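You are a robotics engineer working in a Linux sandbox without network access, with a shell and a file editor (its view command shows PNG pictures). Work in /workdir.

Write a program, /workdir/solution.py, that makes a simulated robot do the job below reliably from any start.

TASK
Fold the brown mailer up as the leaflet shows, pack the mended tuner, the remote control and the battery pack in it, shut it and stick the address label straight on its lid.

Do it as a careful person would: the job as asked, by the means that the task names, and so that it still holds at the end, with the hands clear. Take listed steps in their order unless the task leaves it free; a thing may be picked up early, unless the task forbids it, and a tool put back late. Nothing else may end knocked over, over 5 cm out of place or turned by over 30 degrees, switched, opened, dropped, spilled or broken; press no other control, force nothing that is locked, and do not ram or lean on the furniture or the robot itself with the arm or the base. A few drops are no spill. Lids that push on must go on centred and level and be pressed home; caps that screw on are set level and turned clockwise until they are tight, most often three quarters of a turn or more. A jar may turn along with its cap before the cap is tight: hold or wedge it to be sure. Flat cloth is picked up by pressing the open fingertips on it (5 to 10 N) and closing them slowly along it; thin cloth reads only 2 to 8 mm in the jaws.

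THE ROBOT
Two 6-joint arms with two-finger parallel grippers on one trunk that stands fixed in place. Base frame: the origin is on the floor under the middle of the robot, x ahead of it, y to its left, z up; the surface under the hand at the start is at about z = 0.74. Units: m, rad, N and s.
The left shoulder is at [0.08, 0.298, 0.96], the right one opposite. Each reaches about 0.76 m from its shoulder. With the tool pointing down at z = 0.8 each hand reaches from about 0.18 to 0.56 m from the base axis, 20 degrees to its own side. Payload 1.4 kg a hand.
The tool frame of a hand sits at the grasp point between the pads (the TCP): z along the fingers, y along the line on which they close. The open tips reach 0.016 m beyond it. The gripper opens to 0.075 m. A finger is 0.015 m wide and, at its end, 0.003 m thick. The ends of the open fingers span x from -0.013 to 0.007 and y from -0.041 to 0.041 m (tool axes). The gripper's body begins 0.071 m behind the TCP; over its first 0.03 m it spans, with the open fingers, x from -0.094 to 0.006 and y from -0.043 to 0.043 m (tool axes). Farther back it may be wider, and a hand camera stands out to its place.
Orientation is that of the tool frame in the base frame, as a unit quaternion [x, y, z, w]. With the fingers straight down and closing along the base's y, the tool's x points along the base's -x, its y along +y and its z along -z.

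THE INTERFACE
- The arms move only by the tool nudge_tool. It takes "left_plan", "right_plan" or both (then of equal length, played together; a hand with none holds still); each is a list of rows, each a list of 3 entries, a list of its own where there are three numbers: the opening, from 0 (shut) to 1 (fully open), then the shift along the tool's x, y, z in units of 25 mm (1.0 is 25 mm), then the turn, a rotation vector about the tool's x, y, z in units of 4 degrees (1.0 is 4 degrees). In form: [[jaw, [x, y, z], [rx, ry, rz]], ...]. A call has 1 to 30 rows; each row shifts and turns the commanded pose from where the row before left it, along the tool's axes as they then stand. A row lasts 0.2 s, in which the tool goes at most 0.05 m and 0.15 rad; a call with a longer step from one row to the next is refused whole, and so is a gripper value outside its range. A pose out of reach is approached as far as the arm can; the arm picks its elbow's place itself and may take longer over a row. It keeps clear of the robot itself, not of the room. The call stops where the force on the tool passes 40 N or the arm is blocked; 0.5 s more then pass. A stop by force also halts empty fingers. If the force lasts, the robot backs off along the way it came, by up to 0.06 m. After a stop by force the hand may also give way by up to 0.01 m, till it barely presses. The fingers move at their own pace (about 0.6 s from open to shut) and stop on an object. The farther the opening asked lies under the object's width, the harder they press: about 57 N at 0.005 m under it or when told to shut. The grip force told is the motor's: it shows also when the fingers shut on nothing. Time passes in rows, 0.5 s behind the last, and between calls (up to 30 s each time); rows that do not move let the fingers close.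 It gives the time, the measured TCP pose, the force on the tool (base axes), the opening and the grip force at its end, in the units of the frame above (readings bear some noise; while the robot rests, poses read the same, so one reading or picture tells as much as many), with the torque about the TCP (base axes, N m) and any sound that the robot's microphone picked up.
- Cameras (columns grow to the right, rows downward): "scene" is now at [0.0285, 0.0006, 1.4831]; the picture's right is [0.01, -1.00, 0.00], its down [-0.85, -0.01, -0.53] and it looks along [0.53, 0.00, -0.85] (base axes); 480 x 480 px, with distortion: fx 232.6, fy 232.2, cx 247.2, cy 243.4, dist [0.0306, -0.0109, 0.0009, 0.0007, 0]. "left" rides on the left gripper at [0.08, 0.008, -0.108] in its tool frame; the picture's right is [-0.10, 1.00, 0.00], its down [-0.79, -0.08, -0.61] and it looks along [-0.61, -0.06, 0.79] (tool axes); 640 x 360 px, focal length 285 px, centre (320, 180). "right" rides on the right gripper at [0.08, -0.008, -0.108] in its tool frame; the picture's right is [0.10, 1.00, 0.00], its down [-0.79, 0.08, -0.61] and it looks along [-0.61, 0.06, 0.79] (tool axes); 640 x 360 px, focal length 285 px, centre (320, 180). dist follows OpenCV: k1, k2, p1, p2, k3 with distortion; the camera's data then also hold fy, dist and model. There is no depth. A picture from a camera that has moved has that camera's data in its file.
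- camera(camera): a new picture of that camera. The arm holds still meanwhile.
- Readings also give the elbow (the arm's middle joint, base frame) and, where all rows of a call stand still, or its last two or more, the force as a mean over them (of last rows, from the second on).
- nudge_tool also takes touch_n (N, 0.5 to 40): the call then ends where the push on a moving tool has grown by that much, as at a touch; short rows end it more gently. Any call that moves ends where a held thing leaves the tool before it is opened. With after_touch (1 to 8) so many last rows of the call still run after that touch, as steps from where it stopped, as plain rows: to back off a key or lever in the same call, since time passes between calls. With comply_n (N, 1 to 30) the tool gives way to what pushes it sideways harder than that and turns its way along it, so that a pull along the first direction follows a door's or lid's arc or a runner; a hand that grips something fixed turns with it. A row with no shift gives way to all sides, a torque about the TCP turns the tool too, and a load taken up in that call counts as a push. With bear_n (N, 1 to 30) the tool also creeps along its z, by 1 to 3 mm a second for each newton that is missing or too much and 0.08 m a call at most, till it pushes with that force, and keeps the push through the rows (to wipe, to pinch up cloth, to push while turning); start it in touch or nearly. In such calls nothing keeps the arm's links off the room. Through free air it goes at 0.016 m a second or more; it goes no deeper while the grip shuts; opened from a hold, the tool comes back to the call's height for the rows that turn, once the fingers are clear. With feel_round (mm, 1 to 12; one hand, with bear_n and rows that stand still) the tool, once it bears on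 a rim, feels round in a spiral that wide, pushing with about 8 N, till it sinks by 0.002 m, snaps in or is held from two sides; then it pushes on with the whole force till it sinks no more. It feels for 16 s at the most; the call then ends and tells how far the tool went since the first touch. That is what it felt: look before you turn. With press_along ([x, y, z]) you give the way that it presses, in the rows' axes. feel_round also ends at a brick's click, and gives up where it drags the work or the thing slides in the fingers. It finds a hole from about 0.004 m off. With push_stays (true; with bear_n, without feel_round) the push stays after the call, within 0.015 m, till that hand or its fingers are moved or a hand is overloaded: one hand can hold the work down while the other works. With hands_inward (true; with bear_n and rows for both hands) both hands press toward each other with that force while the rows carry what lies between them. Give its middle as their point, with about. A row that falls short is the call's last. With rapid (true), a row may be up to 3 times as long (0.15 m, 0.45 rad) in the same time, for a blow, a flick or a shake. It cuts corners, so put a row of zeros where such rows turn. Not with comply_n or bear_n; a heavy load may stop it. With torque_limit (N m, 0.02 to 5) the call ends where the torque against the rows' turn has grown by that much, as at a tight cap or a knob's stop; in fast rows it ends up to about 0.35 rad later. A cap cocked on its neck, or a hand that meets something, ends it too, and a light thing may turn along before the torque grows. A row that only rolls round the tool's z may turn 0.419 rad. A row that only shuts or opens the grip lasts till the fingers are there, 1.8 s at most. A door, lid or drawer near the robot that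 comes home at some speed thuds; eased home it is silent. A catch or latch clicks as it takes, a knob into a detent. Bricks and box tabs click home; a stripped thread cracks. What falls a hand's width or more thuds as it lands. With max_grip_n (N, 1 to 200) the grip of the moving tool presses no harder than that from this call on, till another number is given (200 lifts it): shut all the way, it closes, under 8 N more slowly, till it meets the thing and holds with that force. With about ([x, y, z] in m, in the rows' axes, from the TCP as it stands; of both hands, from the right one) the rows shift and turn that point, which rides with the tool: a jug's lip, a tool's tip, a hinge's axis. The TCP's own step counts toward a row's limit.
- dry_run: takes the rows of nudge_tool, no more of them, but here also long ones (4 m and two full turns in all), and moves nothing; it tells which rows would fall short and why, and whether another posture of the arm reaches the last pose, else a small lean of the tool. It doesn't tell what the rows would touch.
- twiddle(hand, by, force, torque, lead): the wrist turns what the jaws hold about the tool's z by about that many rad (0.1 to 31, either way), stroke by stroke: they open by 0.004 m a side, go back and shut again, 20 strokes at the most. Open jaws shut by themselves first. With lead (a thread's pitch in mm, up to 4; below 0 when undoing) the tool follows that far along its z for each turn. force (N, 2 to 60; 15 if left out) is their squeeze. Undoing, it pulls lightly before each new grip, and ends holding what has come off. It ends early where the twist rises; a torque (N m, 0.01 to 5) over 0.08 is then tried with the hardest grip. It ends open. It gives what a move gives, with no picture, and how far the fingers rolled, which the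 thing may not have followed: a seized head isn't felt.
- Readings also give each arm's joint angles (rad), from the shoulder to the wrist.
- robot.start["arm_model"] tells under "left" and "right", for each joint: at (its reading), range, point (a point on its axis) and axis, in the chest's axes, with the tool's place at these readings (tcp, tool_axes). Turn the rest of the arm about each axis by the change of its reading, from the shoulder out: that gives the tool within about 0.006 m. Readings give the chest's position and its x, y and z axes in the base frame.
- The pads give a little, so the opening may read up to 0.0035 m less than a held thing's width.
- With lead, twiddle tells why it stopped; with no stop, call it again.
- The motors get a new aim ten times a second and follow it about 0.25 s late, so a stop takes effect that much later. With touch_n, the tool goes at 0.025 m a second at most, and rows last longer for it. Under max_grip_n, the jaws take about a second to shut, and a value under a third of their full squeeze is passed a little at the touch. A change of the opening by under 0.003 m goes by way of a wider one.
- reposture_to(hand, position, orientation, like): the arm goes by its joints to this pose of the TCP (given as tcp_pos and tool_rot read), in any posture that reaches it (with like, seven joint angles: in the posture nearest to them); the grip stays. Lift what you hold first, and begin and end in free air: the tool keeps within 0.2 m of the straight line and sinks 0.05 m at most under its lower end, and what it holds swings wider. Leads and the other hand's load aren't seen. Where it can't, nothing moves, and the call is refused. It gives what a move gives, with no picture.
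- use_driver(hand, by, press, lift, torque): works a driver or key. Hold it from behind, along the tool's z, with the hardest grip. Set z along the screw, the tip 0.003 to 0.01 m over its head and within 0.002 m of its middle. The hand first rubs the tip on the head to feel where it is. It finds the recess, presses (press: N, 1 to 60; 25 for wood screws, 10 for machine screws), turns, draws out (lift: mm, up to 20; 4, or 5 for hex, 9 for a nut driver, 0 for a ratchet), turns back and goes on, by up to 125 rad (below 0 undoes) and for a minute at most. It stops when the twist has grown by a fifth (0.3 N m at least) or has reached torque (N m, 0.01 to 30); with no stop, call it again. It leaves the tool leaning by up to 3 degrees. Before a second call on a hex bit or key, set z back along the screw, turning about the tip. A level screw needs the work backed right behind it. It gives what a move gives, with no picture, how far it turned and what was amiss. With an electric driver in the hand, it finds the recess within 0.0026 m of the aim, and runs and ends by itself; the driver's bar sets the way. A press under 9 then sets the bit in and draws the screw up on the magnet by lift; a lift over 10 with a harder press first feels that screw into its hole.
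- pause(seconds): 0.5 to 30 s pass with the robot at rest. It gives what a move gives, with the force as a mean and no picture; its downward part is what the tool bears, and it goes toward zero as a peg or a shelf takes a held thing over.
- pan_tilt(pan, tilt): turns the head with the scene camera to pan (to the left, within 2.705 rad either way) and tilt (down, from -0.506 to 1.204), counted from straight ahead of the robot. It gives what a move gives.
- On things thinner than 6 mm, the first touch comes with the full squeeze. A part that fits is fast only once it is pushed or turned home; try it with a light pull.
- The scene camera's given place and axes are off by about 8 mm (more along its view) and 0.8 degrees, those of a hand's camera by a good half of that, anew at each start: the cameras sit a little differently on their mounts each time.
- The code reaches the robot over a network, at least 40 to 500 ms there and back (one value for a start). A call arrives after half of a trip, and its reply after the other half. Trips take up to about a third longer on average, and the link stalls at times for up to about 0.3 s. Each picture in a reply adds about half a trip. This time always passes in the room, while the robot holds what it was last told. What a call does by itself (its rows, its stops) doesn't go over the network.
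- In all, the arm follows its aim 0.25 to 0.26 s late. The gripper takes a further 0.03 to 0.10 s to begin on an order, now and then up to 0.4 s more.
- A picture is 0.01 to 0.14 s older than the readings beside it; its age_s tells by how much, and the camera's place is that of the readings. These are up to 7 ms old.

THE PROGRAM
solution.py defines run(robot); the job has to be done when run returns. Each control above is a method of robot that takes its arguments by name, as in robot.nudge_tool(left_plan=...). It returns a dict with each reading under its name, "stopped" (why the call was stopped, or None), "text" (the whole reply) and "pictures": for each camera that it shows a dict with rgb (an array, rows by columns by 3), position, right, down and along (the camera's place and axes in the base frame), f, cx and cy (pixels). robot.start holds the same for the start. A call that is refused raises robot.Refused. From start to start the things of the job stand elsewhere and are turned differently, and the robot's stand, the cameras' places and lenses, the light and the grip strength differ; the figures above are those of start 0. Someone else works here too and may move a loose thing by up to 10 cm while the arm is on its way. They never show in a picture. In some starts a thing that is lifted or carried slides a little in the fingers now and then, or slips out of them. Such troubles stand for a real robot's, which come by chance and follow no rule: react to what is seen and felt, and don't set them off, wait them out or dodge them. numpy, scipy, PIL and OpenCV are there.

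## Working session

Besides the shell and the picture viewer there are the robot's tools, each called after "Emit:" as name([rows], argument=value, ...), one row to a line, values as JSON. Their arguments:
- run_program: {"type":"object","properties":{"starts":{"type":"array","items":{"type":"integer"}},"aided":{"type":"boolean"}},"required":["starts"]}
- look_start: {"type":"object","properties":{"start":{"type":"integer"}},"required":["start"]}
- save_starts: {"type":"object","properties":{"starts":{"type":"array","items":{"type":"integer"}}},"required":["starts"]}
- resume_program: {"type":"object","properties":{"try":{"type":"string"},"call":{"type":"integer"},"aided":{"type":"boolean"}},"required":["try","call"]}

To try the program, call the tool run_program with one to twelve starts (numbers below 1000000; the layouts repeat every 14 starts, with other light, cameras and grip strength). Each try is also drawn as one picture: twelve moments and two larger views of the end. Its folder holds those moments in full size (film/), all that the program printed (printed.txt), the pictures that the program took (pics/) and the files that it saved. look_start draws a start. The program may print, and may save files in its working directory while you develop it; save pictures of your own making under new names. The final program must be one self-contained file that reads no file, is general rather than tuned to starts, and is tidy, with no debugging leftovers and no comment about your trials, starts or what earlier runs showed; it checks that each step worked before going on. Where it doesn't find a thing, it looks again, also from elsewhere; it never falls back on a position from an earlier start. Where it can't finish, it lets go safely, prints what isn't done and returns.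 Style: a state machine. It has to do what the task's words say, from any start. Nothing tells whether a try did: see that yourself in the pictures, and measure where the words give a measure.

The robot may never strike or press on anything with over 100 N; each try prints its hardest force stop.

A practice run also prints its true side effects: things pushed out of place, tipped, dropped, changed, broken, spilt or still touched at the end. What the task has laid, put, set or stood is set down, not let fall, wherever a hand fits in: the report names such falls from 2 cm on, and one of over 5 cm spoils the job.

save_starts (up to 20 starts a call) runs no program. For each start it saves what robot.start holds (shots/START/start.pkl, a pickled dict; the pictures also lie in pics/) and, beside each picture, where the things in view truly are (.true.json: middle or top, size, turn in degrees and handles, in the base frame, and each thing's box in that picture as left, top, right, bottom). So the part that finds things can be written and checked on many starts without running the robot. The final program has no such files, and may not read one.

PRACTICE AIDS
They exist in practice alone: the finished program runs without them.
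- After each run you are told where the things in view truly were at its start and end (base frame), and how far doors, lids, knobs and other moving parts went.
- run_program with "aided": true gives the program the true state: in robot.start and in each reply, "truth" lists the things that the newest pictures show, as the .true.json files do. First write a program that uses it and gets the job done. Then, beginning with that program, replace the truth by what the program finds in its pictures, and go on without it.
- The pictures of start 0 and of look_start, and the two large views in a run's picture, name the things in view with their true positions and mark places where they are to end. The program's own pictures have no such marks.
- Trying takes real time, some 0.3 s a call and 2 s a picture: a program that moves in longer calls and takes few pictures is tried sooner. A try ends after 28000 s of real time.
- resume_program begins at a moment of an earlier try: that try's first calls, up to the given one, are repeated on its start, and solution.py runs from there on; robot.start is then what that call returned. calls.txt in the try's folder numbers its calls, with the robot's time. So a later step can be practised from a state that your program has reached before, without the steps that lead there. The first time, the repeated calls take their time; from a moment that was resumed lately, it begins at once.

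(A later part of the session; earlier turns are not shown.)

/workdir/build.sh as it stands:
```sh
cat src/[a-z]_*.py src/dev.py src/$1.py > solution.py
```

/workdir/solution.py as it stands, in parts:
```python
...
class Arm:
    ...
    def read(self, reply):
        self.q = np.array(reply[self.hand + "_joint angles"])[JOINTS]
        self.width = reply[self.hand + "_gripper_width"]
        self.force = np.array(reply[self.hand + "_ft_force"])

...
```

```bash
cd /workdir && cat src/j_lid.py; cat runs/109_start118/printed.txt
```

```text
# ---------------------------------------------------------------- shutting the lid

SHUT = {"back": 88.5, "lid": 93, "tuck": 86, LEFT_WING: 90, RIGHT_WING: 90}
AJAR = {"lid": 59, "tuck": 32}
LID_TOP = 0.078


class Lid(Goods):
    def by_tuck(self, deg, jaw=0.0, out=0.0, down=0.0):
        """The left hand's pinch on its end of the tuck flap."""
        pose = self.on("tuck", {**self.folds, "tuck": max(deg, 0)}, (0.292 + out * sind(30), 0.064 + out * cosd(30), CARD / 2), ori(-120, 90, -90), jaw)
        return {self.left: pose.but(push=-down * Z)}

    def cup(self, arm, lid, v, ahead=0.036, behind=0.0, inward=0.0, closing=0.0):
        """The fingers round the lid's side edge, one behind the lid and one ahead of it, against the wing."""
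        s = arm.side
        return self.on("lid", {"back": self.folds["back"], "lid": lid}, (0.212, s * v, (ahead - behind) / 2),
                       ori(-s * 106, 90, -s * 90), ahead + behind, (0, -s * inward, closing))

    def bend_lid_wings(self):
        """Each hand takes its wing; one holds the lid while the other bends its wing far in."""
        left, right = self.both

        def wing(arm, deg, jaw=0.0, out=0.0, down=0.0):
            return {arm: self.by_wing(arm, self.folds["back"], self.folds["lid"], deg, 45, jaw, -down * Z, out, 0.216)}

        def as_they_stand(jaw, out=0.0):
            return {**wing(left, self.folds[LEFT_WING], jaw, out), **wing(right, self.folds[RIGHT_WING], jaw, out)}

        if self.folds[RIGHT_WING] < 35:
            self.move({right: self.at((-0.04, -0.22, 0.13), ori(0, 38), 0.04)}, speed=0.2)
            self.carry_tray(self.closing_place)
        self.move({arm: self.at((-0.01, arm.side * 0.23, 0.16), ori(-arm.side * 60, 45), 0.05) for arm in self.both}, speed=0.2)
        if min(self.folds[panel] for panel in WINGS) < 52:
            self.move(as_they_stand(0.05, 0.06), speed=0.15)
            self.locate("lid", *WINGS)
            self.move(as_they_stand(0.05, 0.05), as_they_stand(0.05), speed=0.08)
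            self.grip(self.both, 0.0, 60, rest=5)
            require(all(holds(arm, ONE_CARD) for arm in self.both), "a wing is not between the fingers")
            self.folds.update(back=88, lid=6)
            self.box = Frame(self.closing_place.o + 0.022 * X, self.closing_place.yaw)
            self.move(*[{**wing(left, deg, down=2), **wing(right, 20, down=2)} for deg in (35, 70, 95, 125)], speed=0.06)
            self.move(*[wing(left, deg, down=2) for deg in (95, 66)], *[wing(right, deg, down=2) for deg in (45, 70, 95, 125)], speed=0.06)
            self.folds.update(dict.fromkeys(WINGS, 62))
            self.move(wing(right, 95), as_they_stand(0.0), speed=0.08)
            self.grip(self.both, 0.03, rest=4)
            self.move(as_they_stand(0.03, 0.06))
            self.folds.update(back=86, lid=0)
        return "bend_tuck"

    def bend_tuck(self):
        left, right = self.both
        self.move({**self.by_tuck(self.folds["tuck"], 0.05, 0.07), right: self.cup(right, self.folds["lid"], 0.17)})
        self.locate("lid", "tuck", *WINGS)
        require(min(self.folds[panel] for panel in WINGS) > 45, "the lid's wings do not stay bent")
        if self.folds["tuck"] < 28:
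            self.move(self.by_tuck(self.folds["tuck"], 0.05, 0.05), self.by_tuck(self.folds["tuck"], 0.05), speed=0.08)
            self.grip([left], 0.0, 60, rest=5)
            require(holds(left, ONE_CARD), "the tuck flap is not between the fingers")
            self.folds.update(back=88, lid=3)
            self.move(*[self.by_tuck(deg, down=3) for deg in np.linspace(self.folds["tuck"], 88, 5)], speed=0.06)
            self.move(self.by_tuck(65, down=1), self.by_tuck(42), speed=0.08)
            self.grip([left], 0.03, rest=4)
            self.move(self.by_tuck(42, 0.03, 0.08))
            self.folds.update(back=86, lid=0, tuck=38)
        return "lower_lid"

    def lower_lid(self):
        """Both hands push the wings in and lower the lid till the wings are between the side walls; the right one then clamps its wing to the lid."""
        left, right = self.both

        def cups(lid, v, **more):
            return {arm: self.cup(arm, lid, v, **more) for arm in self.both}

        self.move(cups(self.folds["lid"], 0.165, behind=0.03))
        self.locate("lid", "tuck")
        require(self.folds["tuck"] > 22, "the tuck flap does not stay bent")
        lid = self.folds["lid"]
        self.move(cups(lid, 0.13, behind=0.03))
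        self.move(cups(lid, 0.1, behind=0.03, inward=1), cups(lid, 0.082, behind=0.02, inward=2), cups(lid + 2, 0.07, behind=0.002, inward=3), speed=0.04)
        self.folds["back"] = 89
        self.move(*[cups(deg, 0.069, inward=3, closing=1.4) for deg in np.linspace(min(lid + 10, 50), 50, 4)], speed=0.04)
        self.move({right: self.cup(right, 50, 0.066, 0.004, -0.004, 3, 1.4)}, speed=0.02, rest=4, max_grip_n=60)
        require(holds(right, (0.004, 0.012)), "the lid and its wing are not between the fingers")
        self.box = Frame(self.box.out((-0.012, 0, 0)), self.box.yaw)
        self.move({left: self.cup(left, 50, 0.1), right: self.cup(right, 50, 0.066, 0.004, -0.004).but(push=-1.5 * Z)}, {left: self.cup(left, 50, 0.15)}, speed=0.05)
        self.folds.update({"lid": 50, LEFT_WING: 86, RIGHT_WING: 172})
        return "tuck_in"

    def tuck_in(self):
        """The left fingers, astride the lid's front crease, fold the flap under and lead it in behind the front wall."""
        left, right = self.both

        def ridge(lid, tuck, on_flap, on_lid, load=0.0, flap_gap=0.0, lid_gap=0.0, down=0.0):
            folds = {"back": 90, "lid": lid, "tuck": tuck}
            a, b = folded("tuck", folds, (0.262 + on_flap, -0.02, -0.001 - flap_gap)), folded("lid", folds, (0.262 - on_lid, -0.02, -0.002 - lid_gap))
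            force, span = load * 0.2 / on_flap * placement("tuck", folds)[0][:, 2], b - a
            R = rot(Y, -np.degrees(np.arctan2(span[2], span[0]))) @ ori(-90, 35)
            return {left: self.at((a + b) / 2, R, np.linalg.norm(span), force - down * Z),
                    right: self.cup(right, lid, 0.066, 0.004, -0.004).but(push=-self.box.R @ force * (1, 1, 0.6) - 1.5 * Z)}

        self.move({left: self.at((-0.02, 0.15, 0.18), ori(-90, 60), 0.06)}, speed=0.15)
        self.locate("lid", LEFT_WING)
        require(self.folds["lid"] > 35 and self.folds[LEFT_WING] > 72, "the lid's wings are not between the side walls")
        self.folds["back"] = 89
        self.move(ridge(50, 38, 0.048, 0.015, 0, 0.02, 0.02), speed=0.15)
        self.move(ridge(50, 38, 0.048, 0.015, lid_gap=0.008), speed=0.05)
        self.move(ridge(50, 60, 0.048, 0.02, 0.5, lid_gap=0.008), ridge(50, 80, 0.046, 0.025, 0.9, lid_gap=0.008), speed=0.04)
        self.move(ridge(52, 100, 0.042, 0.032, 1.0), ridge(55, 120, 0.038, 0.035, 0.4), speed=0.04)
        self.move(ridge(68, 112, 0.038, 0.035, down=2), speed=0.04)
        self.move({right: self.cup(right, 68, 0.068, 0.016)}, rest=3)
        self.move({right: self.cup(right, 68, 0.14, 0.016)}, speed=0.06)
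        self.move({left: ridge(69, 96, 0.03, 0.035)[left].but(jaw=0.058, push=-3 * Z)}, rest=3, max_grip_n=200)
        self.folds.update({"lid": 69, "tuck": 95, RIGHT_WING: 90})
        return "press_lid"

    def on_lid(self, deg, down=0.0, above=0.0):
        return {self.left: self.at(folded("lid", {"back": 90, "lid": deg}, (0.227, 0, -0.003)) + above * Z, ori(-90, 35), 0.06, -down * Z, 1)}

    def press_lid(self):
        self.move(self.on_lid(80, 3), self.on_lid(90, 4), self.on_lid(90, 9), speed=0.03)
        self.move(self.on_lid(90), self.on_lid(90, above=0.03), speed=0.04)
        self.move({arm: self.at((-0.04, arm.side * 0.12, 0.16), ori(-arm.side * 50, 25), JAW_MAX) for arm in self.both})
        self.folds |= SHUT | AJAR
        views = self.match_mailer({"back": 6, "lid": 4}, [self.folds | SHUT])
        top = self.box.patch((-0.045, 0.045), (-0.08, 0.08), LID_TOP)
        if min(view.samples(top, np.float32(brownness(view.rgb))).mean() for view in views[:2]) < 0.93:
            self.folds |= AJAR
            raise Failed("the lid does not stay shut")
        self.fast |= SHUT
        return "turn_parcel"

    def return_to_lid(self):
        self.move(self.on_lid(self.folds["lid"], above=0.05), speed=0.18)
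        self.move(self.on_lid(self.folds["lid"]), speed=0.04)
        return "press_lid"

    def lift_lid(self):
        """A lid that has come down with its flap outside is lifted by the flap."""
        def under_flap(lid, v, gap):
            return {self.left: self.at(folded("tuck", {**self.folds, "lid": lid}, (0.305, v, CARD + gap)), ori(-90, 70))}

        lid = self.folds["lid"]
        self.move(under_flap(lid, 0.15, 0.012))
        self.move(under_flap(lid, 0.06, 0.012), under_flap(lid, 0.06, 0.003), under_flap(35, 0.06, 0.003), speed=0.05)
        self.move(under_flap(42, 0.16, 0.012))
        self.folds["lid"] = 44
        return "assess"
roll_side: the inner wall did not come down against the ears
raise_front_wall: the mailer does not look as it should
square_back_wall: the ears do not hold the walls up
set_back_wall: a wing is not between the fingers
lower_lid: the lid and its wing are not between the fingers
bend_tuck: the mailer does not look as it should
lower_lid: the lid and its wing are not between the fingers
lower_lid: the lid and its wing are not between the fingers
press_lid: the mailer does not look as it should
assess: the mailer does not look as it should
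bend_lid_wings: the side wall is not between the fingers
assess: the mailer does not look as it should
assess: the mailer does not look as it should
assess: the mailer does not look as it should
Not done: the lid is not shut; the address label is not stuck straight on the lid
```

```bash
cd /workdir && bash build.sh exp60 && python3 -c "import ast;ast.parse(open('solution.py').read())" && df -h /workdir | tail -1
```

```text
/dev/vda        252G   43G   39G  53% /
```

Emit:
run_program(starts=[118,132,146,113,112,116,120,121,119,122,124,129], aided=true)

```text
start 118: the program ran to its end; ended at 1446 s after 787 calls; force stops 0; side effects: none; picture: runs/111_start118/film.png
truly, at the start (base frame, m): brown mailer middle [0.298, 0.048, 0.741], turned -74.0 degrees; mended tuner middle [0.492, 0.353, 0.749], turned -19.0 degrees; brown mailer inside top [0.302, 0.049, 0.743], turned -74.0 degrees; remote control middle [0.335, 0.376, 0.748], turned -68.0 degrees; battery pack middle [0.642, 0.268, 0.748], turned 142.0 degrees; address label middle [0.338, -0.325, 0.815], turned -104.0 degrees; brown mailer right front ear middle [0.238, -0.104, 0.741], turned to -0.0 degrees (shut 90.0, open 0.0); brown mailer right outer wall middle [0.337, -0.087, 0.741], turned to -0.0 degrees (shut 90.0, open 0.0); brown mailer front wall middle [0.201, 0.02, 0.741], turned to 0.0 degrees (shut 90.0, open 0.0); brown mailer right wall top middle [0.348, -0.125, 0.741], turned to 0.0 degrees (shut 90.0, open 0.0); brown mailer right inner wall middle [0.358, -0.163, 0.741], turned to 0.0 degrees (shut 90.0, open 0.0); brown mailer left back ear middle [0.357, 0.199, 0.741], turned to 0.0 degrees (shut 90.0, open 0.0); brown mailer left wall top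 middle [0.248, 0.22, 0.741], turned to 0.0 degrees (shut 90.0, open 0.0); brown mailer left inner wall middle [0.237, 0.258, 0.741], turned to 0.0 degrees (shut 90.0, open 0.0); brown mailer left outer wall middle [0.259, 0.182, 0.741], turned to 0.0 degrees (shut 90.0, open 0.0); brown mailer right back ear middle [0.429, -0.049, 0.741], turned to 0.0 degrees (shut 90.0, open 0.0)
truly, at the end (base frame, m): address label middle [0.469, -0.025, 0.814], turned -66.0 degrees; label feeder middle [0.37, -0.333, 0.777], turned -104.0 degrees; folded grey t-shirt middle [0.408, 0.612, 0.769], turned -89.0 degrees; folded grey t-shirt middle [0.425, 0.617, 0.749], turned -91.0 degrees; green t-shirt middle [0.578, -0.356, 0.763], its own corners (two of the hem, then the upper outer ends) [[0.646, -0.296, 0.746], [0.562, -0.377, 0.742], [0.535, -0.191, 0.741], [0.7, -0.264, 0.741]], the middle of its top edge [0.594, -0.22, 0.748], 21% lying open; brown mailer left wall top middle [0.423, 0.088, 0.814], turned to 91.2 degrees (shut 90.0, open 0.0); brown mailer left outer wall middle [0.421, 0.091, 0.778], turned to 89.6 degrees (shut 90.0, open 0.0); brown mailer left lid wing middle [0.427, 0.081, 0.785], turned to 89.2 degrees (shut 90.0, open 0.0); brown mailer right front ear middle [0.471, -0.11, 0.779], turned to 89.5 degrees (shut 90.0, open 0.0); brown mailer right wall top middle [0.506, -0.094, 0.815], turned to 88.3 degrees (shut 90.0, open 0.0)
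truly, parts that move: brown mailer right front ear turns from 90 (shut) to 0 (open) degrees: -0 at the start, -0 to 172 on the way, 89.5 at the end; brown mailer right outer wall turns from 90 (shut) to 0 (open) degrees: -0 at the start, -1.8 to 90.4 on the way, 89.6 at the end; brown mailer front wall turns from 90 (shut) to 0 (open) degrees: 0 at the start, -3.7 to 92.5 on the way, 84.6 at the end; brown mailer right wall top turns from 90 (shut) to 0 (open) degrees: 0 at the start, -0.2 to 93.7 on the way, 88.3 at the end; brown mailer right inner wall turns from 90 (shut) to 0 (open) degrees: 0 at the start, -0.5 to 107.1 on the way, 91.1 at the end; brown mailer left back ear turns from 90 (shut) to 0 (open) degrees: 0 at the start, -5.3 to 171.6 on the way, 89.6 at the end; brown mailer left wall top turns from 90 (shut) to 0 (open) degrees: 0 at the start, -0.2 to 99.4 on the way, 91.2 at the end; brown mailer left inner wall turns from 90 (shut) to 0 (open) degrees: 0 at the start, -0.5 to 108.5 on the way, 88.1 at the end

start 132: the program ran to its end; ended at 1037 s after 674 calls; force stops 0; side effects: none; picture: runs/111_start132/film.png
truly, at the start (base frame, m): brown mailer middle [0.298, 0.047, 0.741], turned -74.0 degrees; mended tuner middle [0.492, 0.353, 0.749], turned -19.0 degrees; brown mailer inside top [0.302, 0.049, 0.743], turned -74.0 degrees; remote control middle [0.335, 0.376, 0.748], turned -68.0 degrees; battery pack middle [0.642, 0.268, 0.748], turned 142.0 degrees; address label middle [0.338, -0.325, 0.815], turned -104.0 degrees; brown mailer right front ear middle [0.238, -0.104, 0.741], turned to -0.0 degrees (shut 90.0, open 0.0); brown mailer right outer wall middle [0.336, -0.087, 0.741], turned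 to -0.0 degrees (shut 90.0, open 0.0); brown mailer front wall middle [0.201, 0.02, 0.741], turned to 0.0 degrees (shut 90.0, open 0.0); brown mailer right wall top middle [0.347, -0.125, 0.741], turned to 0.0 degrees (shut 90.0, open 0.0); brown mailer left wall top middle [0.248, 0.22, 0.741], turned to 0.0 degrees (shut 90.0, open 0.0); brown mailer left inner wall middle [0.237, 0.258, 0.741], turned to 0.0 degrees (shut 90.0, open 0.0); brown mailer left back ear middle [0.358, 0.199, 0.741], turned to 0.0 degrees (shut 90.0, open 0.0); brown mailer left outer wall middle [0.259, 0.182, 0.741], turned to 0.0 degrees (shut 90.0, open 0.0); brown mailer right inner wall middle [0.358, -0.163, 0.741], turned to 0.0 degrees (shut 90.0, open 0.0); brown mailer right back ear middle [0.429, -0.049, 0.741], turned to 0.0 degrees (shut 90.0, open 0.0)
truly, at the end (base frame, m): address label middle [0.464, -0.026, 0.814], turned -66.0 degrees; label feeder middle [0.37, -0.333, 0.777], turned -104.0 degrees; folded grey t-shirt middle [0.408, 0.611, 0.769], turned -89.0 degrees; folded grey t-shirt middle [0.426, 0.616, 0.749], turned -91.0 degrees; green t-shirt middle [0.578, -0.356, 0.763], its own corners (two of the hem, then the upper outer ends) [[0.646, -0.297, 0.746], [0.562, -0.377, 0.742], [0.535, -0.191, 0.741], [0.7, -0.264, 0.742]], the middle of its top edge [0.594, -0.221, 0.748], 21% lying open; brown mailer left wall top middle [0.416, 0.086, 0.815], turned to 88.8 degrees (shut 90.0, open 0.0); brown mailer right front ear middle [0.466, -0.112, 0.779], turned to 89.6 degrees (shut 90.0, open 0.0); brown mailer left outer wall middle [0.414, 0.089, 0.778], turned to 89.6 degrees (shut 90.0, open 0.0); brown mailer left lid wing middle [0.42, 0.079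, 0.785], turned to 89.2 degrees (shut 90.0, open 0.0); brown mailer right wall top middle [0.501, -0.096, 0.815], turned to 87.2 degrees (shut 90.0, open 0.0)
truly, parts that move: brown mailer right front ear turns from 90 (shut) to 0 (open) degrees: -0 at the start, -0 to 172 on the way, 89.6 at the end; brown mailer right outer wall turns from 90 (shut) to 0 (open) degrees: -0 at the start, -0.2 to 90.4 on the way, 89.6 at the end; brown mailer front wall turns from 90 (shut) to 0 (open) degrees: 0 at the start, -0.8 to 92.1 on the way, 84.3 at the end; brown mailer right wall top turns from 90 (shut) to 0 (open) degrees: 0 at the start, -3.7 to 91.7 on the way, 87.2 at the end; brown mailer left wall top turns from 90 (shut) to 0 (open) degrees: 0 at the start, 0 to 90.4 on the way, 88.8 at the end; brown mailer left inner wall turns from 90 (shut) to 0 (open) degrees: 0 at the start, 0 to 116.4 on the way, 90.5 at the end; brown mailer left back ear turns from 90 (shut) to 0 (open) degrees: 0 at the start, -4.2 to 171.4 on the way, 89.6 at the end; brown mailer left outer wall turns from 90 (shut) to 0 (open) degrees: 0 at the start, -0.2 to 90.4 on the way, 89.6 at the end

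start 146: the program ran to its end; ended at 1015 s after 696 calls; force stops 0; side effects: none; picture: runs/111_start146/film.png
truly, at the start (base frame, m): brown mailer middle [0.298, 0.047, 0.741], turned -74.0 degrees; mended tuner middle [0.492, 0.353, 0.749], turned -19.0 degrees; brown mailer inside top [0.302, 0.049, 0.743], turned -74.0 degrees; remote control middle [0.335, 0.376, 0.748], turned -68.0 degrees; battery pack middle [0.642, 0.268, 0.748], turned 142.0 degrees; address label middle [0.338, -0.325, 0.815], turned -104.0 degrees; brown mailer right front ear middle [0.238, -0.104, 0.741], turned to -0.0 degrees (shut 90.0, open 0.0); brown mailer front wall middle [0.201, 0.02, 0.741], turned to 0.0 degrees (shut 90.0, open 0.0); brown mailer right outer wall middle [0.336, -0.087, 0.741], turned to -0.0 degrees (shut 90.0, open 0.0); brown mailer right wall top middle [0.347, -0.125, 0.741], turned to 0.0 degrees (shut 90.0, open 0.0); brown mailer left back ear middle [0.358, 0.199, 0.741], turned to 0.0 degrees (shut 90.0, open 0.0); brown mailer left inner wall middle [0.237, 0.258, 0.741], turned to 0.0 degrees (shut 90.0, open 0.0); brown mailer right inner wall middle [0.358, -0.163, 0.741], turned to 0.0 degrees (shut 90.0, open 0.0); brown mailer left wall top middle [0.248, 0.22, 0.741], turned to 0.0 degrees (shut 90.0, open 0.0); brown mailer right back ear middle [0.429, -0.049, 0.741], turned to 0.0 degrees (shut 90.0, open 0.0); brown mailer back wall middle [0.395, 0.075, 0.741], turned to -0.0 degrees (shut 90.0, open 0.0)
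truly, at the end (base frame, m): brown mailer middle [0.462, -0.005, 0.741], turned -66.0 degrees; address label middle [0.467, -0.027, 0.814], turned -66.0 degrees; label feeder middle [0.37, -0.333, 0.777], turned -104.0 degrees; folded grey t-shirt middle [0.408, 0.612, 0.769], turned -89.0 degrees; folded grey t-shirt middle [0.426, 0.617, 0.749], turned -91.0 degrees; green t-shirt middle [0.578, -0.356, 0.763], its own corners (two of the hem, then the upper outer ends) [[0.646, -0.297, 0.746], [0.562, -0.377, 0.742], [0.535, -0.191, 0.741], [0.7, -0.264, 0.742]], the middle of its top edge [0.594, -0.221, 0.748], 21% lying open; brown mailer left wall top middle [0.42, 0.087, 0.815], turned to 89.7 degrees (shut 90.0, open 0.0); brown mailer left outer wall middle [0.419, 0.09, 0.778], turned to 89.6 degrees (shut 90.0, open 0.0); brown mailer right front ear middle [0.468, -0.112, 0.779], turned to 89.5 degrees (shut 90.0, open 0.0); brown mailer left lid wing middle [0.425, 0.08, 0.785], turned to 89.2 degrees (shut 90.0, open 0.0); brown mailer right wall top middle [0.503, -0.096, 0.815], turned to 85.8 degrees (shut 90.0, open 0.0)
truly, parts that move: brown mailer right front ear turns from 90 (shut) to 0 (open) degrees: -0 at the start, -0 to 172 on the way, 89.5 at the end; brown mailer front wall turns from 90 (shut) to 0 (open) degrees: 0 at the start, -2.1 to 92.1 on the way, 84.4 at the end; brown mailer right outer wall turns from 90 (shut) to 0 (open) degrees: -0 at the start, -0.2 to 90.5 on the way, 89.6 at the end; brown mailer right wall top turns from 90 (shut) to 0 (open) degrees: 0 at the start, -0.2 to 91.1 on the way, 85.8 at the end; brown mailer left back ear turns from 90 (shut) to 0 (open) degrees: 0 at the start, -5.1 to 172 on the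 way, 89.6 at the end; brown mailer left inner wall turns from 90 (shut) to 0 (open) degrees: 0 at the start, -1.6 to 109.2 on the way, 89.6 at the end; brown mailer right inner wall turns from 90 (shut) to 0 (open) degrees: 0 at the start, -0.4 to 110.7 on the way, 93.6 at the end; brown mailer left wall top turns from 90 (shut) to 0 (open) degrees: 0 at the start, -1.1 to 99.7 on the way, 89.7 at the end

start 113: the program ran to its end; ended at 1193 s after 710 calls; force stops 1, the hardest at 40 N; side effects: none; picture: runs/111_start113/film.png
truly, at the start (base frame, m): brown mailer middle [0.36, 0.023, 0.741], turned -110.0 degrees; mended tuner middle [0.29, 0.265, 0.749], turned -13.0 degrees; brown mailer inside top [0.364, 0.022, 0.743], turned -110.0 degrees; remote control middle [0.441, 0.327, 0.748], turned -100.0 degrees; battery pack middle [0.659, 0.235, 0.748], turned 19.0 degrees; address label middle [0.321, -0.304, 0.815], turned -121.0 degrees; brown mailer right outer wall middle [0.312, -0.108, 0.741], turned to 0.0 degrees (shut 90.0, open 0.0); brown mailer right front ear middle [0.222, -0.063, 0.741], turned to -0.0 degrees (shut 90.0, open 0.0); brown mailer right wall top middle [0.298, -0.145, 0.741], turned to 0.0 degrees (shut 90.0, open 0.0); brown mailer right inner wall middle [0.284, -0.182, 0.741], turned to 0.0 degrees (shut 90.0, open 0.0); brown mailer front wall middle [0.267, 0.058, 0.741], turned to 0.0 degrees (shut 90.0, open 0.0); brown mailer left front ear middle [0.312, 0.179, 0.741], turned to -0.0 degrees (shut 90.0, open 0.0); brown mailer right back ear middle [0.408, -0.132, 0.741], turned to 0.0 degrees (shut 90.0, open 0.0); brown mailer left outer wall middle [0.409, 0.154, 0.741], turned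 to -0.0 degrees (shut 90.0, open 0.0); brown mailer left wall top middle [0.423, 0.192, 0.741], turned to 0.0 degrees (shut 90.0, open 0.0); brown mailer back wall middle [0.455, -0.012, 0.741], turned to -0.0 degrees (shut 90.0, open 0.0)
truly, at the end (base frame, m): address label middle [0.453, -0.082, 0.814], turned -73.0 degrees; label feeder middle [0.342, -0.312, 0.777], turned -113.0 degrees; folded grey t-shirt middle [0.458, 0.561, 0.769], turned -89.0 degrees; folded grey t-shirt middle [0.475, 0.566, 0.749], turned -91.0 degrees; brown mailer right front ear middle [0.446, -0.164, 0.779], turned to 89.8 degrees (shut 90.0, open 0.0); brown mailer right wall top middle [0.483, -0.152, 0.815], turned to 87.6 degrees (shut 90.0, open 0.0); brown mailer right outer wall middle [0.484, -0.156, 0.778], turned to 89.6 degrees (shut 90.0, open 0.0); brown mailer right inner wall middle [0.482, -0.149, 0.779], turned to 91.8 degrees (shut 90.0, open 0.0); brown mailer right lid wing middle [0.479, -0.138, 0.785], turned to 102.9 degrees (shut 90.0, open 0.0); brown mailer front wall middle [0.388, -0.077, 0.778], turned to 84.3 degrees (shut 90.0, open 0.0); brown mailer tuck flap middle [0.394, -0.075, 0.777], turned to 88.3 degrees (shut 90.0, open 0.0); green t-shirt middle [0.628, -0.406, 0.763], its own corners (two of the hem, then the upper outer ends) [[0.696, -0.346, 0.746], [0.612, -0.427, 0.742], [0.585, -0.241, 0.741], [0.75, -0.314, 0.742]], the middle of its top edge [0.644, -0.27, 0.748], 21% lying open
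truly, parts that move: brown mailer right outer wall turns from 90 (shut) to 0 (open) degrees: 0 at the start, 0 to 90.4 on the way, 89.6 at the end; brown mailer right front ear turns from 90 (shut) to 0 (open) degrees: -0 at the start, -0 to 172 on the way, 89.8 at the end; brown mailer right wall top turns from 90 (shut) to 0 (open) degrees: 0 at the start, -0.1 to 91.9 on the way, 87.6 at the end; brown mailer right inner wall turns from 90 (shut) to 0 (open) degrees: 0 at the start, -0.3 to 112 on the way, 91.8 at the end; brown mailer front wall turns from 90 (shut) to 0 (open) degrees: 0 at the start, 0 to 91.5 on the way, 84.3 at the end; brown mailer left front ear turns from 90 (shut) to 0 (open) degrees: -0 at the start, -0 to 172 on the way, 89.7 at the end; brown mailer right back ear turns from 90 (shut) to 0 (open) degrees: 0 at the start, -4.2 to 172 on the way, 89.6 at the end; brown mailer left outer wall turns from 90 (shut) to 0 (open) degrees: -0 at the start, -0.1 to 90.4 on the way, 89.6 at the end

start 112: the program ran to its end; ended at 1167 s after 715 calls; force stops 0; side effects: none; picture: runs/111_start112/film.png
truly, at the start (base frame, m): brown mailer middle [0.385, 0.107, 0.741], turned -63.0 degrees; mended tuner middle [0.776, 0.331, 0.749], turned -32.0 degrees; brown mailer inside top [0.389, 0.109, 0.743], turned -63.0 degrees; remote control middle [0.377, 0.381, 0.748], turned -113.0 degrees; battery pack middle [0.595, 0.393, 0.748], turned 91.0 degrees; address label middle [0.394, -0.341, 0.815], turned -92.0 degrees; brown mailer left inner wall middle [0.286, 0.303, 0.741], turned to 0.0 degrees (shut 90.0, open 0.0); brown mailer left wall top middle [0.304, 0.268, 0.741], turned to 0.0 degrees (shut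 90.0, open 0.0); brown mailer left outer wall middle [0.322, 0.232, 0.741], turned to 0.0 degrees (shut 90.0, open 0.0); brown mailer front wall middle [0.296, 0.062, 0.741], turned to 0.0 degrees (shut 90.0, open 0.0); brown mailer right front ear middle [0.355, -0.052, 0.741], turned to -0.0 degrees (shut 90.0, open 0.0); brown mailer left front ear middle [0.239, 0.177, 0.741], turned to -0.0 degrees (shut 90.0, open 0.0); brown mailer left back ear middle [0.416, 0.267, 0.741], turned to 0.0 degrees (shut 90.0, open 0.0); brown mailer right outer wall middle [0.449, -0.018, 0.741], turned to -0.0 degrees (shut 90.0, open 0.0); brown mailer right wall top middle [0.467, -0.053, 0.741], turned to 0.0 degrees (shut 90.0, open 0.0); brown mailer right inner wall middle [0.484, -0.088, 0.741], turned to 0.0 degrees (shut 90.0, open 0.0)
truly, at the end (base frame, m): address label middle [0.46, -0.08, 0.814], turned -69.0 degrees; label feeder middle [0.427, -0.342, 0.777], turned -92.0 degrees; folded grey t-shirt middle [0.458, 0.611, 0.769], turned -89.0 degrees; folded grey t-shirt middle [0.475, 0.616, 0.749], turned -91.0 degrees; brown mailer right front ear middle [0.453, -0.164, 0.779], turned to 89.8 degrees (shut 90.0, open 0.0); brown mailer right wall top middle [0.489, -0.152, 0.815], turned to 87.7 degrees (shut 90.0, open 0.0); brown mailer right outer wall middle [0.49, -0.155, 0.778], turned to 89.6 degrees (shut 90.0, open 0.0); brown mailer right inner wall middle [0.488, -0.148, 0.779], turned to 91.7 degrees (shut 90.0, open 0.0); brown mailer right lid wing middle [0.486, -0.138, 0.785], turned to 103.0 degrees (shut 90.0, open 0.0); brown mailer front wall middle [0.393, -0.078, 0.778], turned to 84.3 degrees (shut 90.0, open 0.0); brown mailer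 tuck flap middle [0.399, -0.076, 0.777], turned to 88.4 degrees (shut 90.0, open 0.0); green t-shirt middle [0.628, -0.356, 0.763], its own corners (two of the hem, then the upper outer ends) [[0.696, -0.296, 0.746], [0.612, -0.377, 0.742], [0.585, -0.19, 0.741], [0.75, -0.264, 0.741]], the middle of its top edge [0.644, -0.22, 0.749], 21% lying open
truly, parts that move: brown mailer left inner wall turns from 90 (shut) to 0 (open) degrees: 0 at the start, -6.3 to 115.1 on the way, 91.4 at the end; brown mailer left wall top turns from 90 (shut) to 0 (open) degrees: 0 at the start, 0 to 91.1 on the way, 87.9 at the end; brown mailer left outer wall turns from 90 (shut) to 0 (open) degrees: 0 at the start, 0 to 90.3 on the way, 89.6 at the end; brown mailer front wall turns from 90 (shut) to 0 (open) degrees: 0 at the start, 0 to 92.1 on the way, 84.3 at the end; brown mailer right front ear turns from 90 (shut) to 0 (open) degrees: -0 at the start, -0 to 172 on the way, 89.8 at the end; brown mailer left front ear turns from 90 (shut) to 0 (open) degrees: -0 at the start, -0 to 172 on the way, 89.7 at the end; brown mailer left back ear turns from 90 (shut) to 0 (open) degrees: 0 at the start, -5.8 to 170 on the way, 89.6 at the end; brown mailer right outer wall turns from 90 (shut) to 0 (open) degrees: -0 at the start, -0.1 to 90.6 on the way, 89.6 at the end

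start 116: the program ran to its end; ended at 1048 s after 687 calls; force stops 0; side effects: none; picture: runs/111_start116/film.png
truly, at the start (base frame, m): brown mailer middle [0.383, -0.06, 0.741], turned -77.0 degrees; mended tuner middle [0.509, 0.192, 0.749], turned -37.0 degrees; brown mailer inside top [0.387, -0.059, 0.743], turned -77.0 degrees; remote control middle [0.311, 0.248, 0.748], turned -95.0 degrees; battery pack middle [0.654, 0.279, 0.748], turned 46.0 degrees; address label middle [0.33, -0.402, 0.815], turned -108.0 degrees; brown mailer front wall middle [0.286, -0.083, 0.741], turned to 0.0 degrees (shut 90.0, open 0.0); brown mailer right front ear middle [0.316, -0.208, 0.741], turned to -0.0 degrees (shut 90.0, open 0.0); brown mailer right outer wall middle [0.415, -0.197, 0.741], turned to -0.0 degrees (shut 90.0, open 0.0); brown mailer right wall top middle [0.424, -0.235, 0.741], turned to 0.0 degrees (shut 90.0, open 0.0); folded grey t-shirt middle [0.409, 0.511, 0.769], turned -89.0 degrees; brown mailer left front ear middle [0.257, 0.043, 0.741], turned to -0.0 degrees (shut 90.0, open 0.0); brown mailer right inner wall middle [0.433, -0.274, 0.741], turned to 0.0 degrees (shut 90.0, open 0.0); brown mailer back wall middle [0.481, -0.037, 0.741], turned to 0.0 degrees (shut 90.0, open 0.0); brown mailer right back ear middle [0.509, -0.163, 0.741], turned to 0.0 degrees (shut 90.0, open 0.0); folded grey t-shirt middle [0.426, 0.516, 0.749], turned -91.0 degrees
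truly, at the end (base frame, m): address label middle [0.452, -0.079, 0.814], turned -75.0 degrees; label feeder middle [0.361, -0.412, 0.777], turned -108.0 degrees; folded grey t-shirt middle [0.409, 0.511, 0.769], turned -89.0 degrees; folded grey t-shirt middle [0.426, 0.516, 0.749], turned -91.0 degrees; brown mailer right front ear middle [0.44, -0.162, 0.779], turned to 89.6 degrees (shut 90.0, open 0.0); brown mailer right wall top middle [0.477, -0.152, 0.815], turned to 88.5 degrees (shut 90.0, open 0.0); green t-shirt middle [0.578, -0.456, 0.763], its own corners (two of the hem, then the upper outer ends) [[0.646, -0.397, 0.746], [0.562, -0.477, 0.742], [0.535, -0.291, 0.741], [0.7, -0.364, 0.741]], the middle of its top edge [0.594, -0.321, 0.748], 21% lying open; brown mailer right outer wall middle [0.478, -0.155, 0.778], turned to 89.6 degrees (shut 90.0, open 0.0); brown mailer right inner wall middle [0.476, -0.148, 0.779], turned to 91.0 degrees (shut 90.0, open 0.0); brown mailer right lid wing middle [0.475, -0.138, 0.785], turned to 103.0 degrees (shut 90.0, open 0.0); white button middle [0.337, 0.739, 0.755], turned -90.0 degrees; brown mailer front wall middle [0.386, -0.073, 0.778], turned to 84.4 degrees (shut 90.0, open 0.0); brown mailer tuck flap middle [0.392, -0.072, 0.777], turned to 88.3 degrees (shut 90.0, open 0.0)
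truly, parts that move: brown mailer front wall turns from 90 (shut) to 0 (open) degrees: 0 at the start, 0 to 92.1 on the way, 84.4 at the end; brown mailer right front ear turns from 90 (shut) to 0 (open) degrees: -0 at the start, -0 to 172 on the way, 89.6 at the end; brown mailer right outer wall turns from 90 (shut) to 0 (open) degrees: -0 at the start, -0.1 to 90.3 on the way, 89.6 at the end; brown mailer right wall top turns from 90 (shut) to 0 (open) degrees: 0 at the start, 0 to 92.4 on the way, 88.5 at the end; brown mailer left front ear turns from 90 (shut) to 0 (open) degrees: -0 at the start, -0 to 172 on the way, 89.6 at the end; brown mailer right inner wall turns from 90 (shut) to 0 (open) degrees: 0 at the start, 0 to 103.2 on the way, 91 at the end; brown mailer back wall turns from 90 (shut) to 0 (open) degrees: 0 at the start, 0 to 91.1 on the way, 90.9 at the end; brown mailer right back ear turns from 90 (shut) to 0 (open) degrees: 0 at the start, -4.5 to 170.5 on the way, 89.6 at the end

start 120: the program ran to its end; ended at 1255 s after 744 calls; force stops 0; side effects: none; picture: runs/111_start120/film.png
truly, at the start (base frame, m): brown mailer middle [0.266, -0.03, 0.741], turned -121.0 degrees; mended tuner middle [0.439, 0.241, 0.749], turned -176.0 degrees; brown mailer inside top [0.269, -0.032, 0.743], turned -121.0 degrees; remote control middle [0.244, 0.238, 0.748], turned -72.0 degrees; battery pack middle [0.496, 0.154, 0.748], turned 26.0 degrees; address label middle [0.265, -0.473, 0.815], turned -90.0 degrees; brown mailer left inner wall middle [0.378, 0.158, 0.741], turned to 0.0 degrees (shut 90.0, open 0.0); brown mailer right back ear middle [0.285, -0.192, 0.741], turned to 0.0 degrees (shut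 90.0, open 0.0); brown mailer left wall top middle [0.358, 0.124, 0.741], turned to 0.0 degrees (shut 90.0, open 0.0); brown mailer back wall middle [0.352, -0.082, 0.741], turned to -0.0 degrees (shut 90.0, open 0.0); brown mailer left outer wall middle [0.337, 0.09, 0.741], turned to -0.0 degrees (shut 90.0, open 0.0); brown mailer right outer wall middle [0.194, -0.15, 0.741], turned to -0.0 degrees (shut 90.0, open 0.0); brown mailer right lid wing middle [0.376, -0.235, 0.741], turned to 0.0 degrees (shut 90.0, open 0.0); brown mailer left front ear middle [0.247, 0.131, 0.741], turned to -0.0 degrees (shut 90.0, open 0.0); brown mailer lid middle [0.437, -0.132, 0.741], turned to -0.0 degrees (shut 90.0, open 0.0); brown mailer right wall top middle [0.174, -0.185, 0.741], turned to 0.0 degrees (shut 90.0, open 0.0)
truly, at the end (base frame, m): address label middle [0.461, -0.082, 0.814], turned -76.0 degrees; label feeder middle [0.298, -0.473, 0.777], turned -90.0 degrees; folded grey t-shirt middle [0.357, 0.466, 0.769], turned -88.0 degrees; folded grey t-shirt middle [0.375, 0.467, 0.749], turned -91.0 degrees; green t-shirt middle [0.528, -0.506, 0.763], its own corners (two of the hem, then the upper outer ends) [[0.596, -0.447, 0.746], [0.512, -0.527, 0.742], [0.485, -0.341, 0.741], [0.65, -0.414, 0.742]], the middle of its top edge [0.544, -0.371, 0.748], 21% lying open; white button middle [0.287, 0.689, 0.755], turned -90.0 degrees; brown mailer right front ear middle [0.444, -0.161, 0.779], turned to 89.8 degrees (shut 90.0, open 0.0); brown mailer right wall top middle [0.482, -0.151, 0.815], turned to 86.0 degrees (shut 90.0, open 0.0); black socket collar middle [0.34, 0.705, 0.753], turned -90.0 degrees; range knob middle [0.395, 0.7, 0.76],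 turned -90.0 degrees; black button middle [0.287, 0.731, 0.755], turned -90.0 degrees; brown mailer right outer wall middle [0.483, -0.154, 0.778], turned to 89.6 degrees (shut 90.0, open 0.0); brown mailer right inner wall middle [0.481, -0.147, 0.779], turned to 93.4 degrees (shut 90.0, open 0.0); brown mailer right lid wing middle [0.48, -0.137, 0.785], turned to 103.0 degrees (shut 90.0, open 0.0); red socket collar middle [0.34, 0.751, 0.753], turned -90.0 degrees; display block middle [0.457, 0.71, 0.755], turned -90.0 degrees
truly, parts that move: brown mailer left inner wall turns from 90 (shut) to 0 (open) degrees: 0 at the start, 0 to 121.4 on the way, 92.1 at the end; brown mailer right back ear turns from 90 (shut) to 0 (open) degrees: 0 at the start, -6 to 169.8 on the way, 89.6 at the end; brown mailer left wall top turns from 90 (shut) to 0 (open) degrees: 0 at the start, 0 to 90.2 on the way, 87.3 at the end; brown mailer back wall turns from 90 (shut) to 0 (open) degrees: -0 at the start, -0 to 92 on the way, 90.5 at the end; brown mailer left outer wall turns from 90 (shut) to 0 (open) degrees: -0 at the start, -0 to 90.4 on the way, 89.6 at the end; brown mailer right outer wall turns from 90 (shut) to 0 (open) degrees: -0 at the start, -0.1 to 90.4 on the way, 89.6 at the end; brown mailer right lid wing turns from 90 (shut) to 0 (open) degrees: 0 at the start, -8.5 to 172 on the way, 103 at the end; brown mailer left front ear turns from 90 (shut) to 0 (open) degrees: -0 at the start, -0 to 172 on the way, 89.8 at the end

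start 121: the program ran to its end; ended at 1373 s after 814 calls; force stops 0; side effects: none; picture: runs/111_start121/film.png
truly, at the start (base frame, m): brown mailer middle [0.355, 0.123, 0.741], turned -97.0 degrees; mended tuner middle [0.639, 0.32, 0.749], turned -2.0 degrees; brown mailer inside top [0.359, 0.123, 0.743], turned -97.0 degrees; remote control middle [0.324, 0.42, 0.748], turned -74.0 degrees; battery pack middle [0.601, 0.416, 0.748], turned -97.0 degrees; address label middle [0.317, -0.223, 0.815], turned -112.0 degrees; brown mailer left front ear middle [0.273, 0.264, 0.741], turned to -0.0 degrees (shut 90.0, open 0.0); brown mailer right front ear middle [0.24, 0.008, 0.741], turned to -0.0 degrees (shut 90.0, open 0.0); brown mailer left wall top middle [0.378, 0.302, 0.741], turned to 0.0 degrees (shut 90.0, open 0.0); brown mailer left outer wall middle [0.373, 0.262, 0.741], turned to -0.0 degrees (shut 90.0, open 0.0); brown mailer right outer wall middle [0.337, -0.016, 0.741], turned to 0.0 degrees (shut 90.0, open 0.0); brown mailer right wall top middle [0.332, -0.055, 0.741], turned to 0.0 degrees (shut 90.0, open 0.0); brown mailer left inner wall middle [0.383, 0.341, 0.741], turned to 0.0 degrees (shut 90.0, open 0.0); brown mailer right inner wall middle [0.327, -0.094, 0.741], turned to 0.0 degrees (shut 90.0, open 0.0); brown mailer front wall middle [0.255, 0.136, 0.741], turned to 0.0 degrees (shut 90.0, open 0.0); brown mailer right back ear middle [0.437, -0.017, 0.741], turned to 0.0 degrees (shut 90.0, open 0.0)
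truly, at the end (base frame, m): address label middle [0.463, -0.022, 0.814], turned -67.0 degrees; label feeder middle [0.347, -0.236, 0.777], turned -112.0 degrees; folded grey t-shirt middle [0.459, 0.661, 0.769], turned -89.0 degrees; folded grey t-shirt middle [0.476, 0.666, 0.749], turned -91.0 degrees; brown mailer left wall top middle [0.419, 0.091, 0.815], turned to 85.9 degrees (shut 90.0, open 0.0); brown mailer left outer wall middle [0.417, 0.094, 0.778], turned to 89.6 degrees (shut 90.0, open 0.0); brown mailer right front ear middle [0.459, -0.109, 0.779], turned to 89.8 degrees (shut 90.0, open 0.0); brown mailer right wall top middle [0.495, -0.094, 0.815], turned to 84.1 degrees (shut 90.0, open 0.0); green t-shirt middle [0.628, -0.306, 0.763], its own corners (two of the hem, then the upper outer ends) [[0.696, -0.247, 0.746], [0.612, -0.327, 0.742], [0.585, -0.141, 0.741], [0.75, -0.214, 0.742]], the middle of its top edge [0.644, -0.171, 0.748], 21% lying open
truly, parts that move: brown mailer left front ear turns from 90 (shut) to 0 (open) degrees: -0 at the start, -0 to 172 on the way, 89.9 at the end; brown mailer right front ear turns from 90 (shut) to 0 (open) degrees: -0 at the start, -0 to 172 on the way, 89.8 at the end; brown mailer left wall top turns from 90 (shut) to 0 (open) degrees: 0 at the start, -0.3 to 90.6 on the way, 85.9 at the end; brown mailer left outer wall turns from 90 (shut) to 0 (open) degrees: -0 at the start, -0.1 to 90.4 on the way, 89.6 at the end; brown mailer right outer wall turns from 90 (shut) to 0 (open) degrees: 0 at the start, -0.1 to 91.5 on the way, 89.7 at the end; brown mailer right wall top turns from 90 (shut) to 0 (open) degrees: 0 at the start, 0 to 88.8 on the way, 84.1 at the end; brown mailer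 left inner wall turns from 90 (shut) to 0 (open) degrees: 0 at the start, -0.5 to 111.6 on the way, 93.4 at the end; brown mailer right inner wall turns from 90 (shut) to 0 (open) degrees: 0 at the start, -0.8 to 111.4 on the way, 95.4 at the end

start 119: the program ran to its end; ended at 1412 s after 848 calls; force stops 1, the hardest at 40 N; side effects: none; picture: runs/111_start119/film.png
truly, at the start (base frame, m): brown mailer middle [0.339, -0.079, 0.741], turned -87.0 degrees; mended tuner middle [0.462, 0.175, 0.749], turned 24.0 degrees; brown mailer inside top [0.343, -0.079, 0.743], turned -87.0 degrees; remote control middle [0.224, 0.223, 0.748], turned -91.0 degrees; battery pack middle [0.563, 0.225, 0.748], turned -43.0 degrees; address label middle [0.284, -0.462, 0.815], turned -100.0 degrees; brown mailer left inner wall middle [0.329, 0.14, 0.741], turned to 0.0 degrees (shut 90.0, open 0.0); brown mailer left wall top middle [0.33, 0.101, 0.741], turned to 0.0 degrees (shut 90.0, open 0.0); brown mailer right outer wall middle [0.345, -0.219, 0.741], turned to -0.0 degrees (shut 90.0, open 0.0); brown mailer left outer wall middle [0.332, 0.061, 0.741], turned to 0.0 degrees (shut 90.0, open 0.0); brown mailer right front ear middle [0.245, -0.212, 0.741], turned to -0.0 degrees (shut 90.0, open 0.0); brown mailer front wall middle [0.238, -0.084, 0.741], turned to 0.0 degrees (shut 90.0, open 0.0); brown mailer right wall top middle [0.347, -0.259, 0.741], turned to 0.0 degrees (shut 90.0, open 0.0); brown mailer left front ear middle [0.234, 0.045, 0.741], turned to -0.0 degrees (shut 90.0, open 0.0); brown mailer left back ear middle [0.432, 0.054, 0.741], turned to 0.0 degrees (shut 90.0, open 0.0); brown mailer right back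 ear middle [0.443, -0.203, 0.741], turned to 0.0 degrees (shut 90.0, open 0.0)
truly, at the end (base frame, m): address label middle [0.459, -0.084, 0.814], turned -69.0 degrees; label feeder middle [0.317, -0.468, 0.777], turned -100.0 degrees; folded grey t-shirt middle [0.356, 0.467, 0.769], turned -86.0 degrees; folded grey t-shirt middle [0.375, 0.469, 0.749], turned -91.0 degrees; green t-shirt middle [0.528, -0.506, 0.763], its own corners (two of the hem, then the upper outer ends) [[0.596, -0.447, 0.746], [0.512, -0.527, 0.742], [0.485, -0.341, 0.741], [0.65, -0.414, 0.742]], the middle of its top edge [0.544, -0.371, 0.748], 21% lying open; white button middle [0.287, 0.689, 0.755], turned -90.0 degrees; brown mailer right front ear middle [0.459, -0.168, 0.779], turned to 89.5 degrees (shut 90.0, open 0.0); black socket collar middle [0.34, 0.705, 0.753], turned -90.0 degrees; range knob middle [0.395, 0.7, 0.76], turned -90.0 degrees; brown mailer right wall top middle [0.494, -0.154, 0.815], turned to 87.3 degrees (shut 90.0, open 0.0); black button middle [0.287, 0.731, 0.755], turned -90.0 degrees; brown mailer right outer wall middle [0.496, -0.157, 0.778], turned to 89.6 degrees (shut 90.0, open 0.0); brown mailer right inner wall middle [0.493, -0.15, 0.779], turned to 92.2 degrees (shut 90.0, open 0.0); brown mailer right lid wing middle [0.49, -0.14, 0.785], turned to 103.0 degrees (shut 90.0, open 0.0); red socket collar middle [0.34, 0.751, 0.753], turned -90.0 degrees; brown mailer front wall middle [0.394, -0.087, 0.778], turned to 84.5 degrees (shut 90.0, open 0.0)
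truly, parts that move: brown mailer left inner wall turns from 90 (shut) to 0 (open) degrees: 0 at the start, -0.5 to 106.5 on the way, 89.3 at the end; brown mailer left wall top turns from 90 (shut) to 0 (open) degrees: 0 at the start, -0.4 to 99.6 on the way, 90 at the end; brown mailer right outer wall turns from 90 (shut) to 0 (open) degrees: -0 at the start, -0.1 to 90.4 on the way, 89.6 at the end; brown mailer left outer wall turns from 90 (shut) to 0 (open) degrees: 0 at the start, -0.1 to 90.4 on the way, 89.6 at the end; brown mailer right front ear turns from 90 (shut) to 0 (open) degrees: -0 at the start, -0 to 172 on the way, 89.5 at the end; brown mailer front wall turns from 90 (shut) to 0 (open) degrees: 0 at the start, 0 to 92 on the way, 84.5 at the end; brown mailer right wall top turns from 90 (shut) to 0 (open) degrees: 0 at the start, -0.4 to 91.4 on the way, 87.3 at the end; brown mailer left front ear turns from 90 (shut) to 0 (open) degrees: -0 at the start, -0 to 172 on the way, 89.6 at the end

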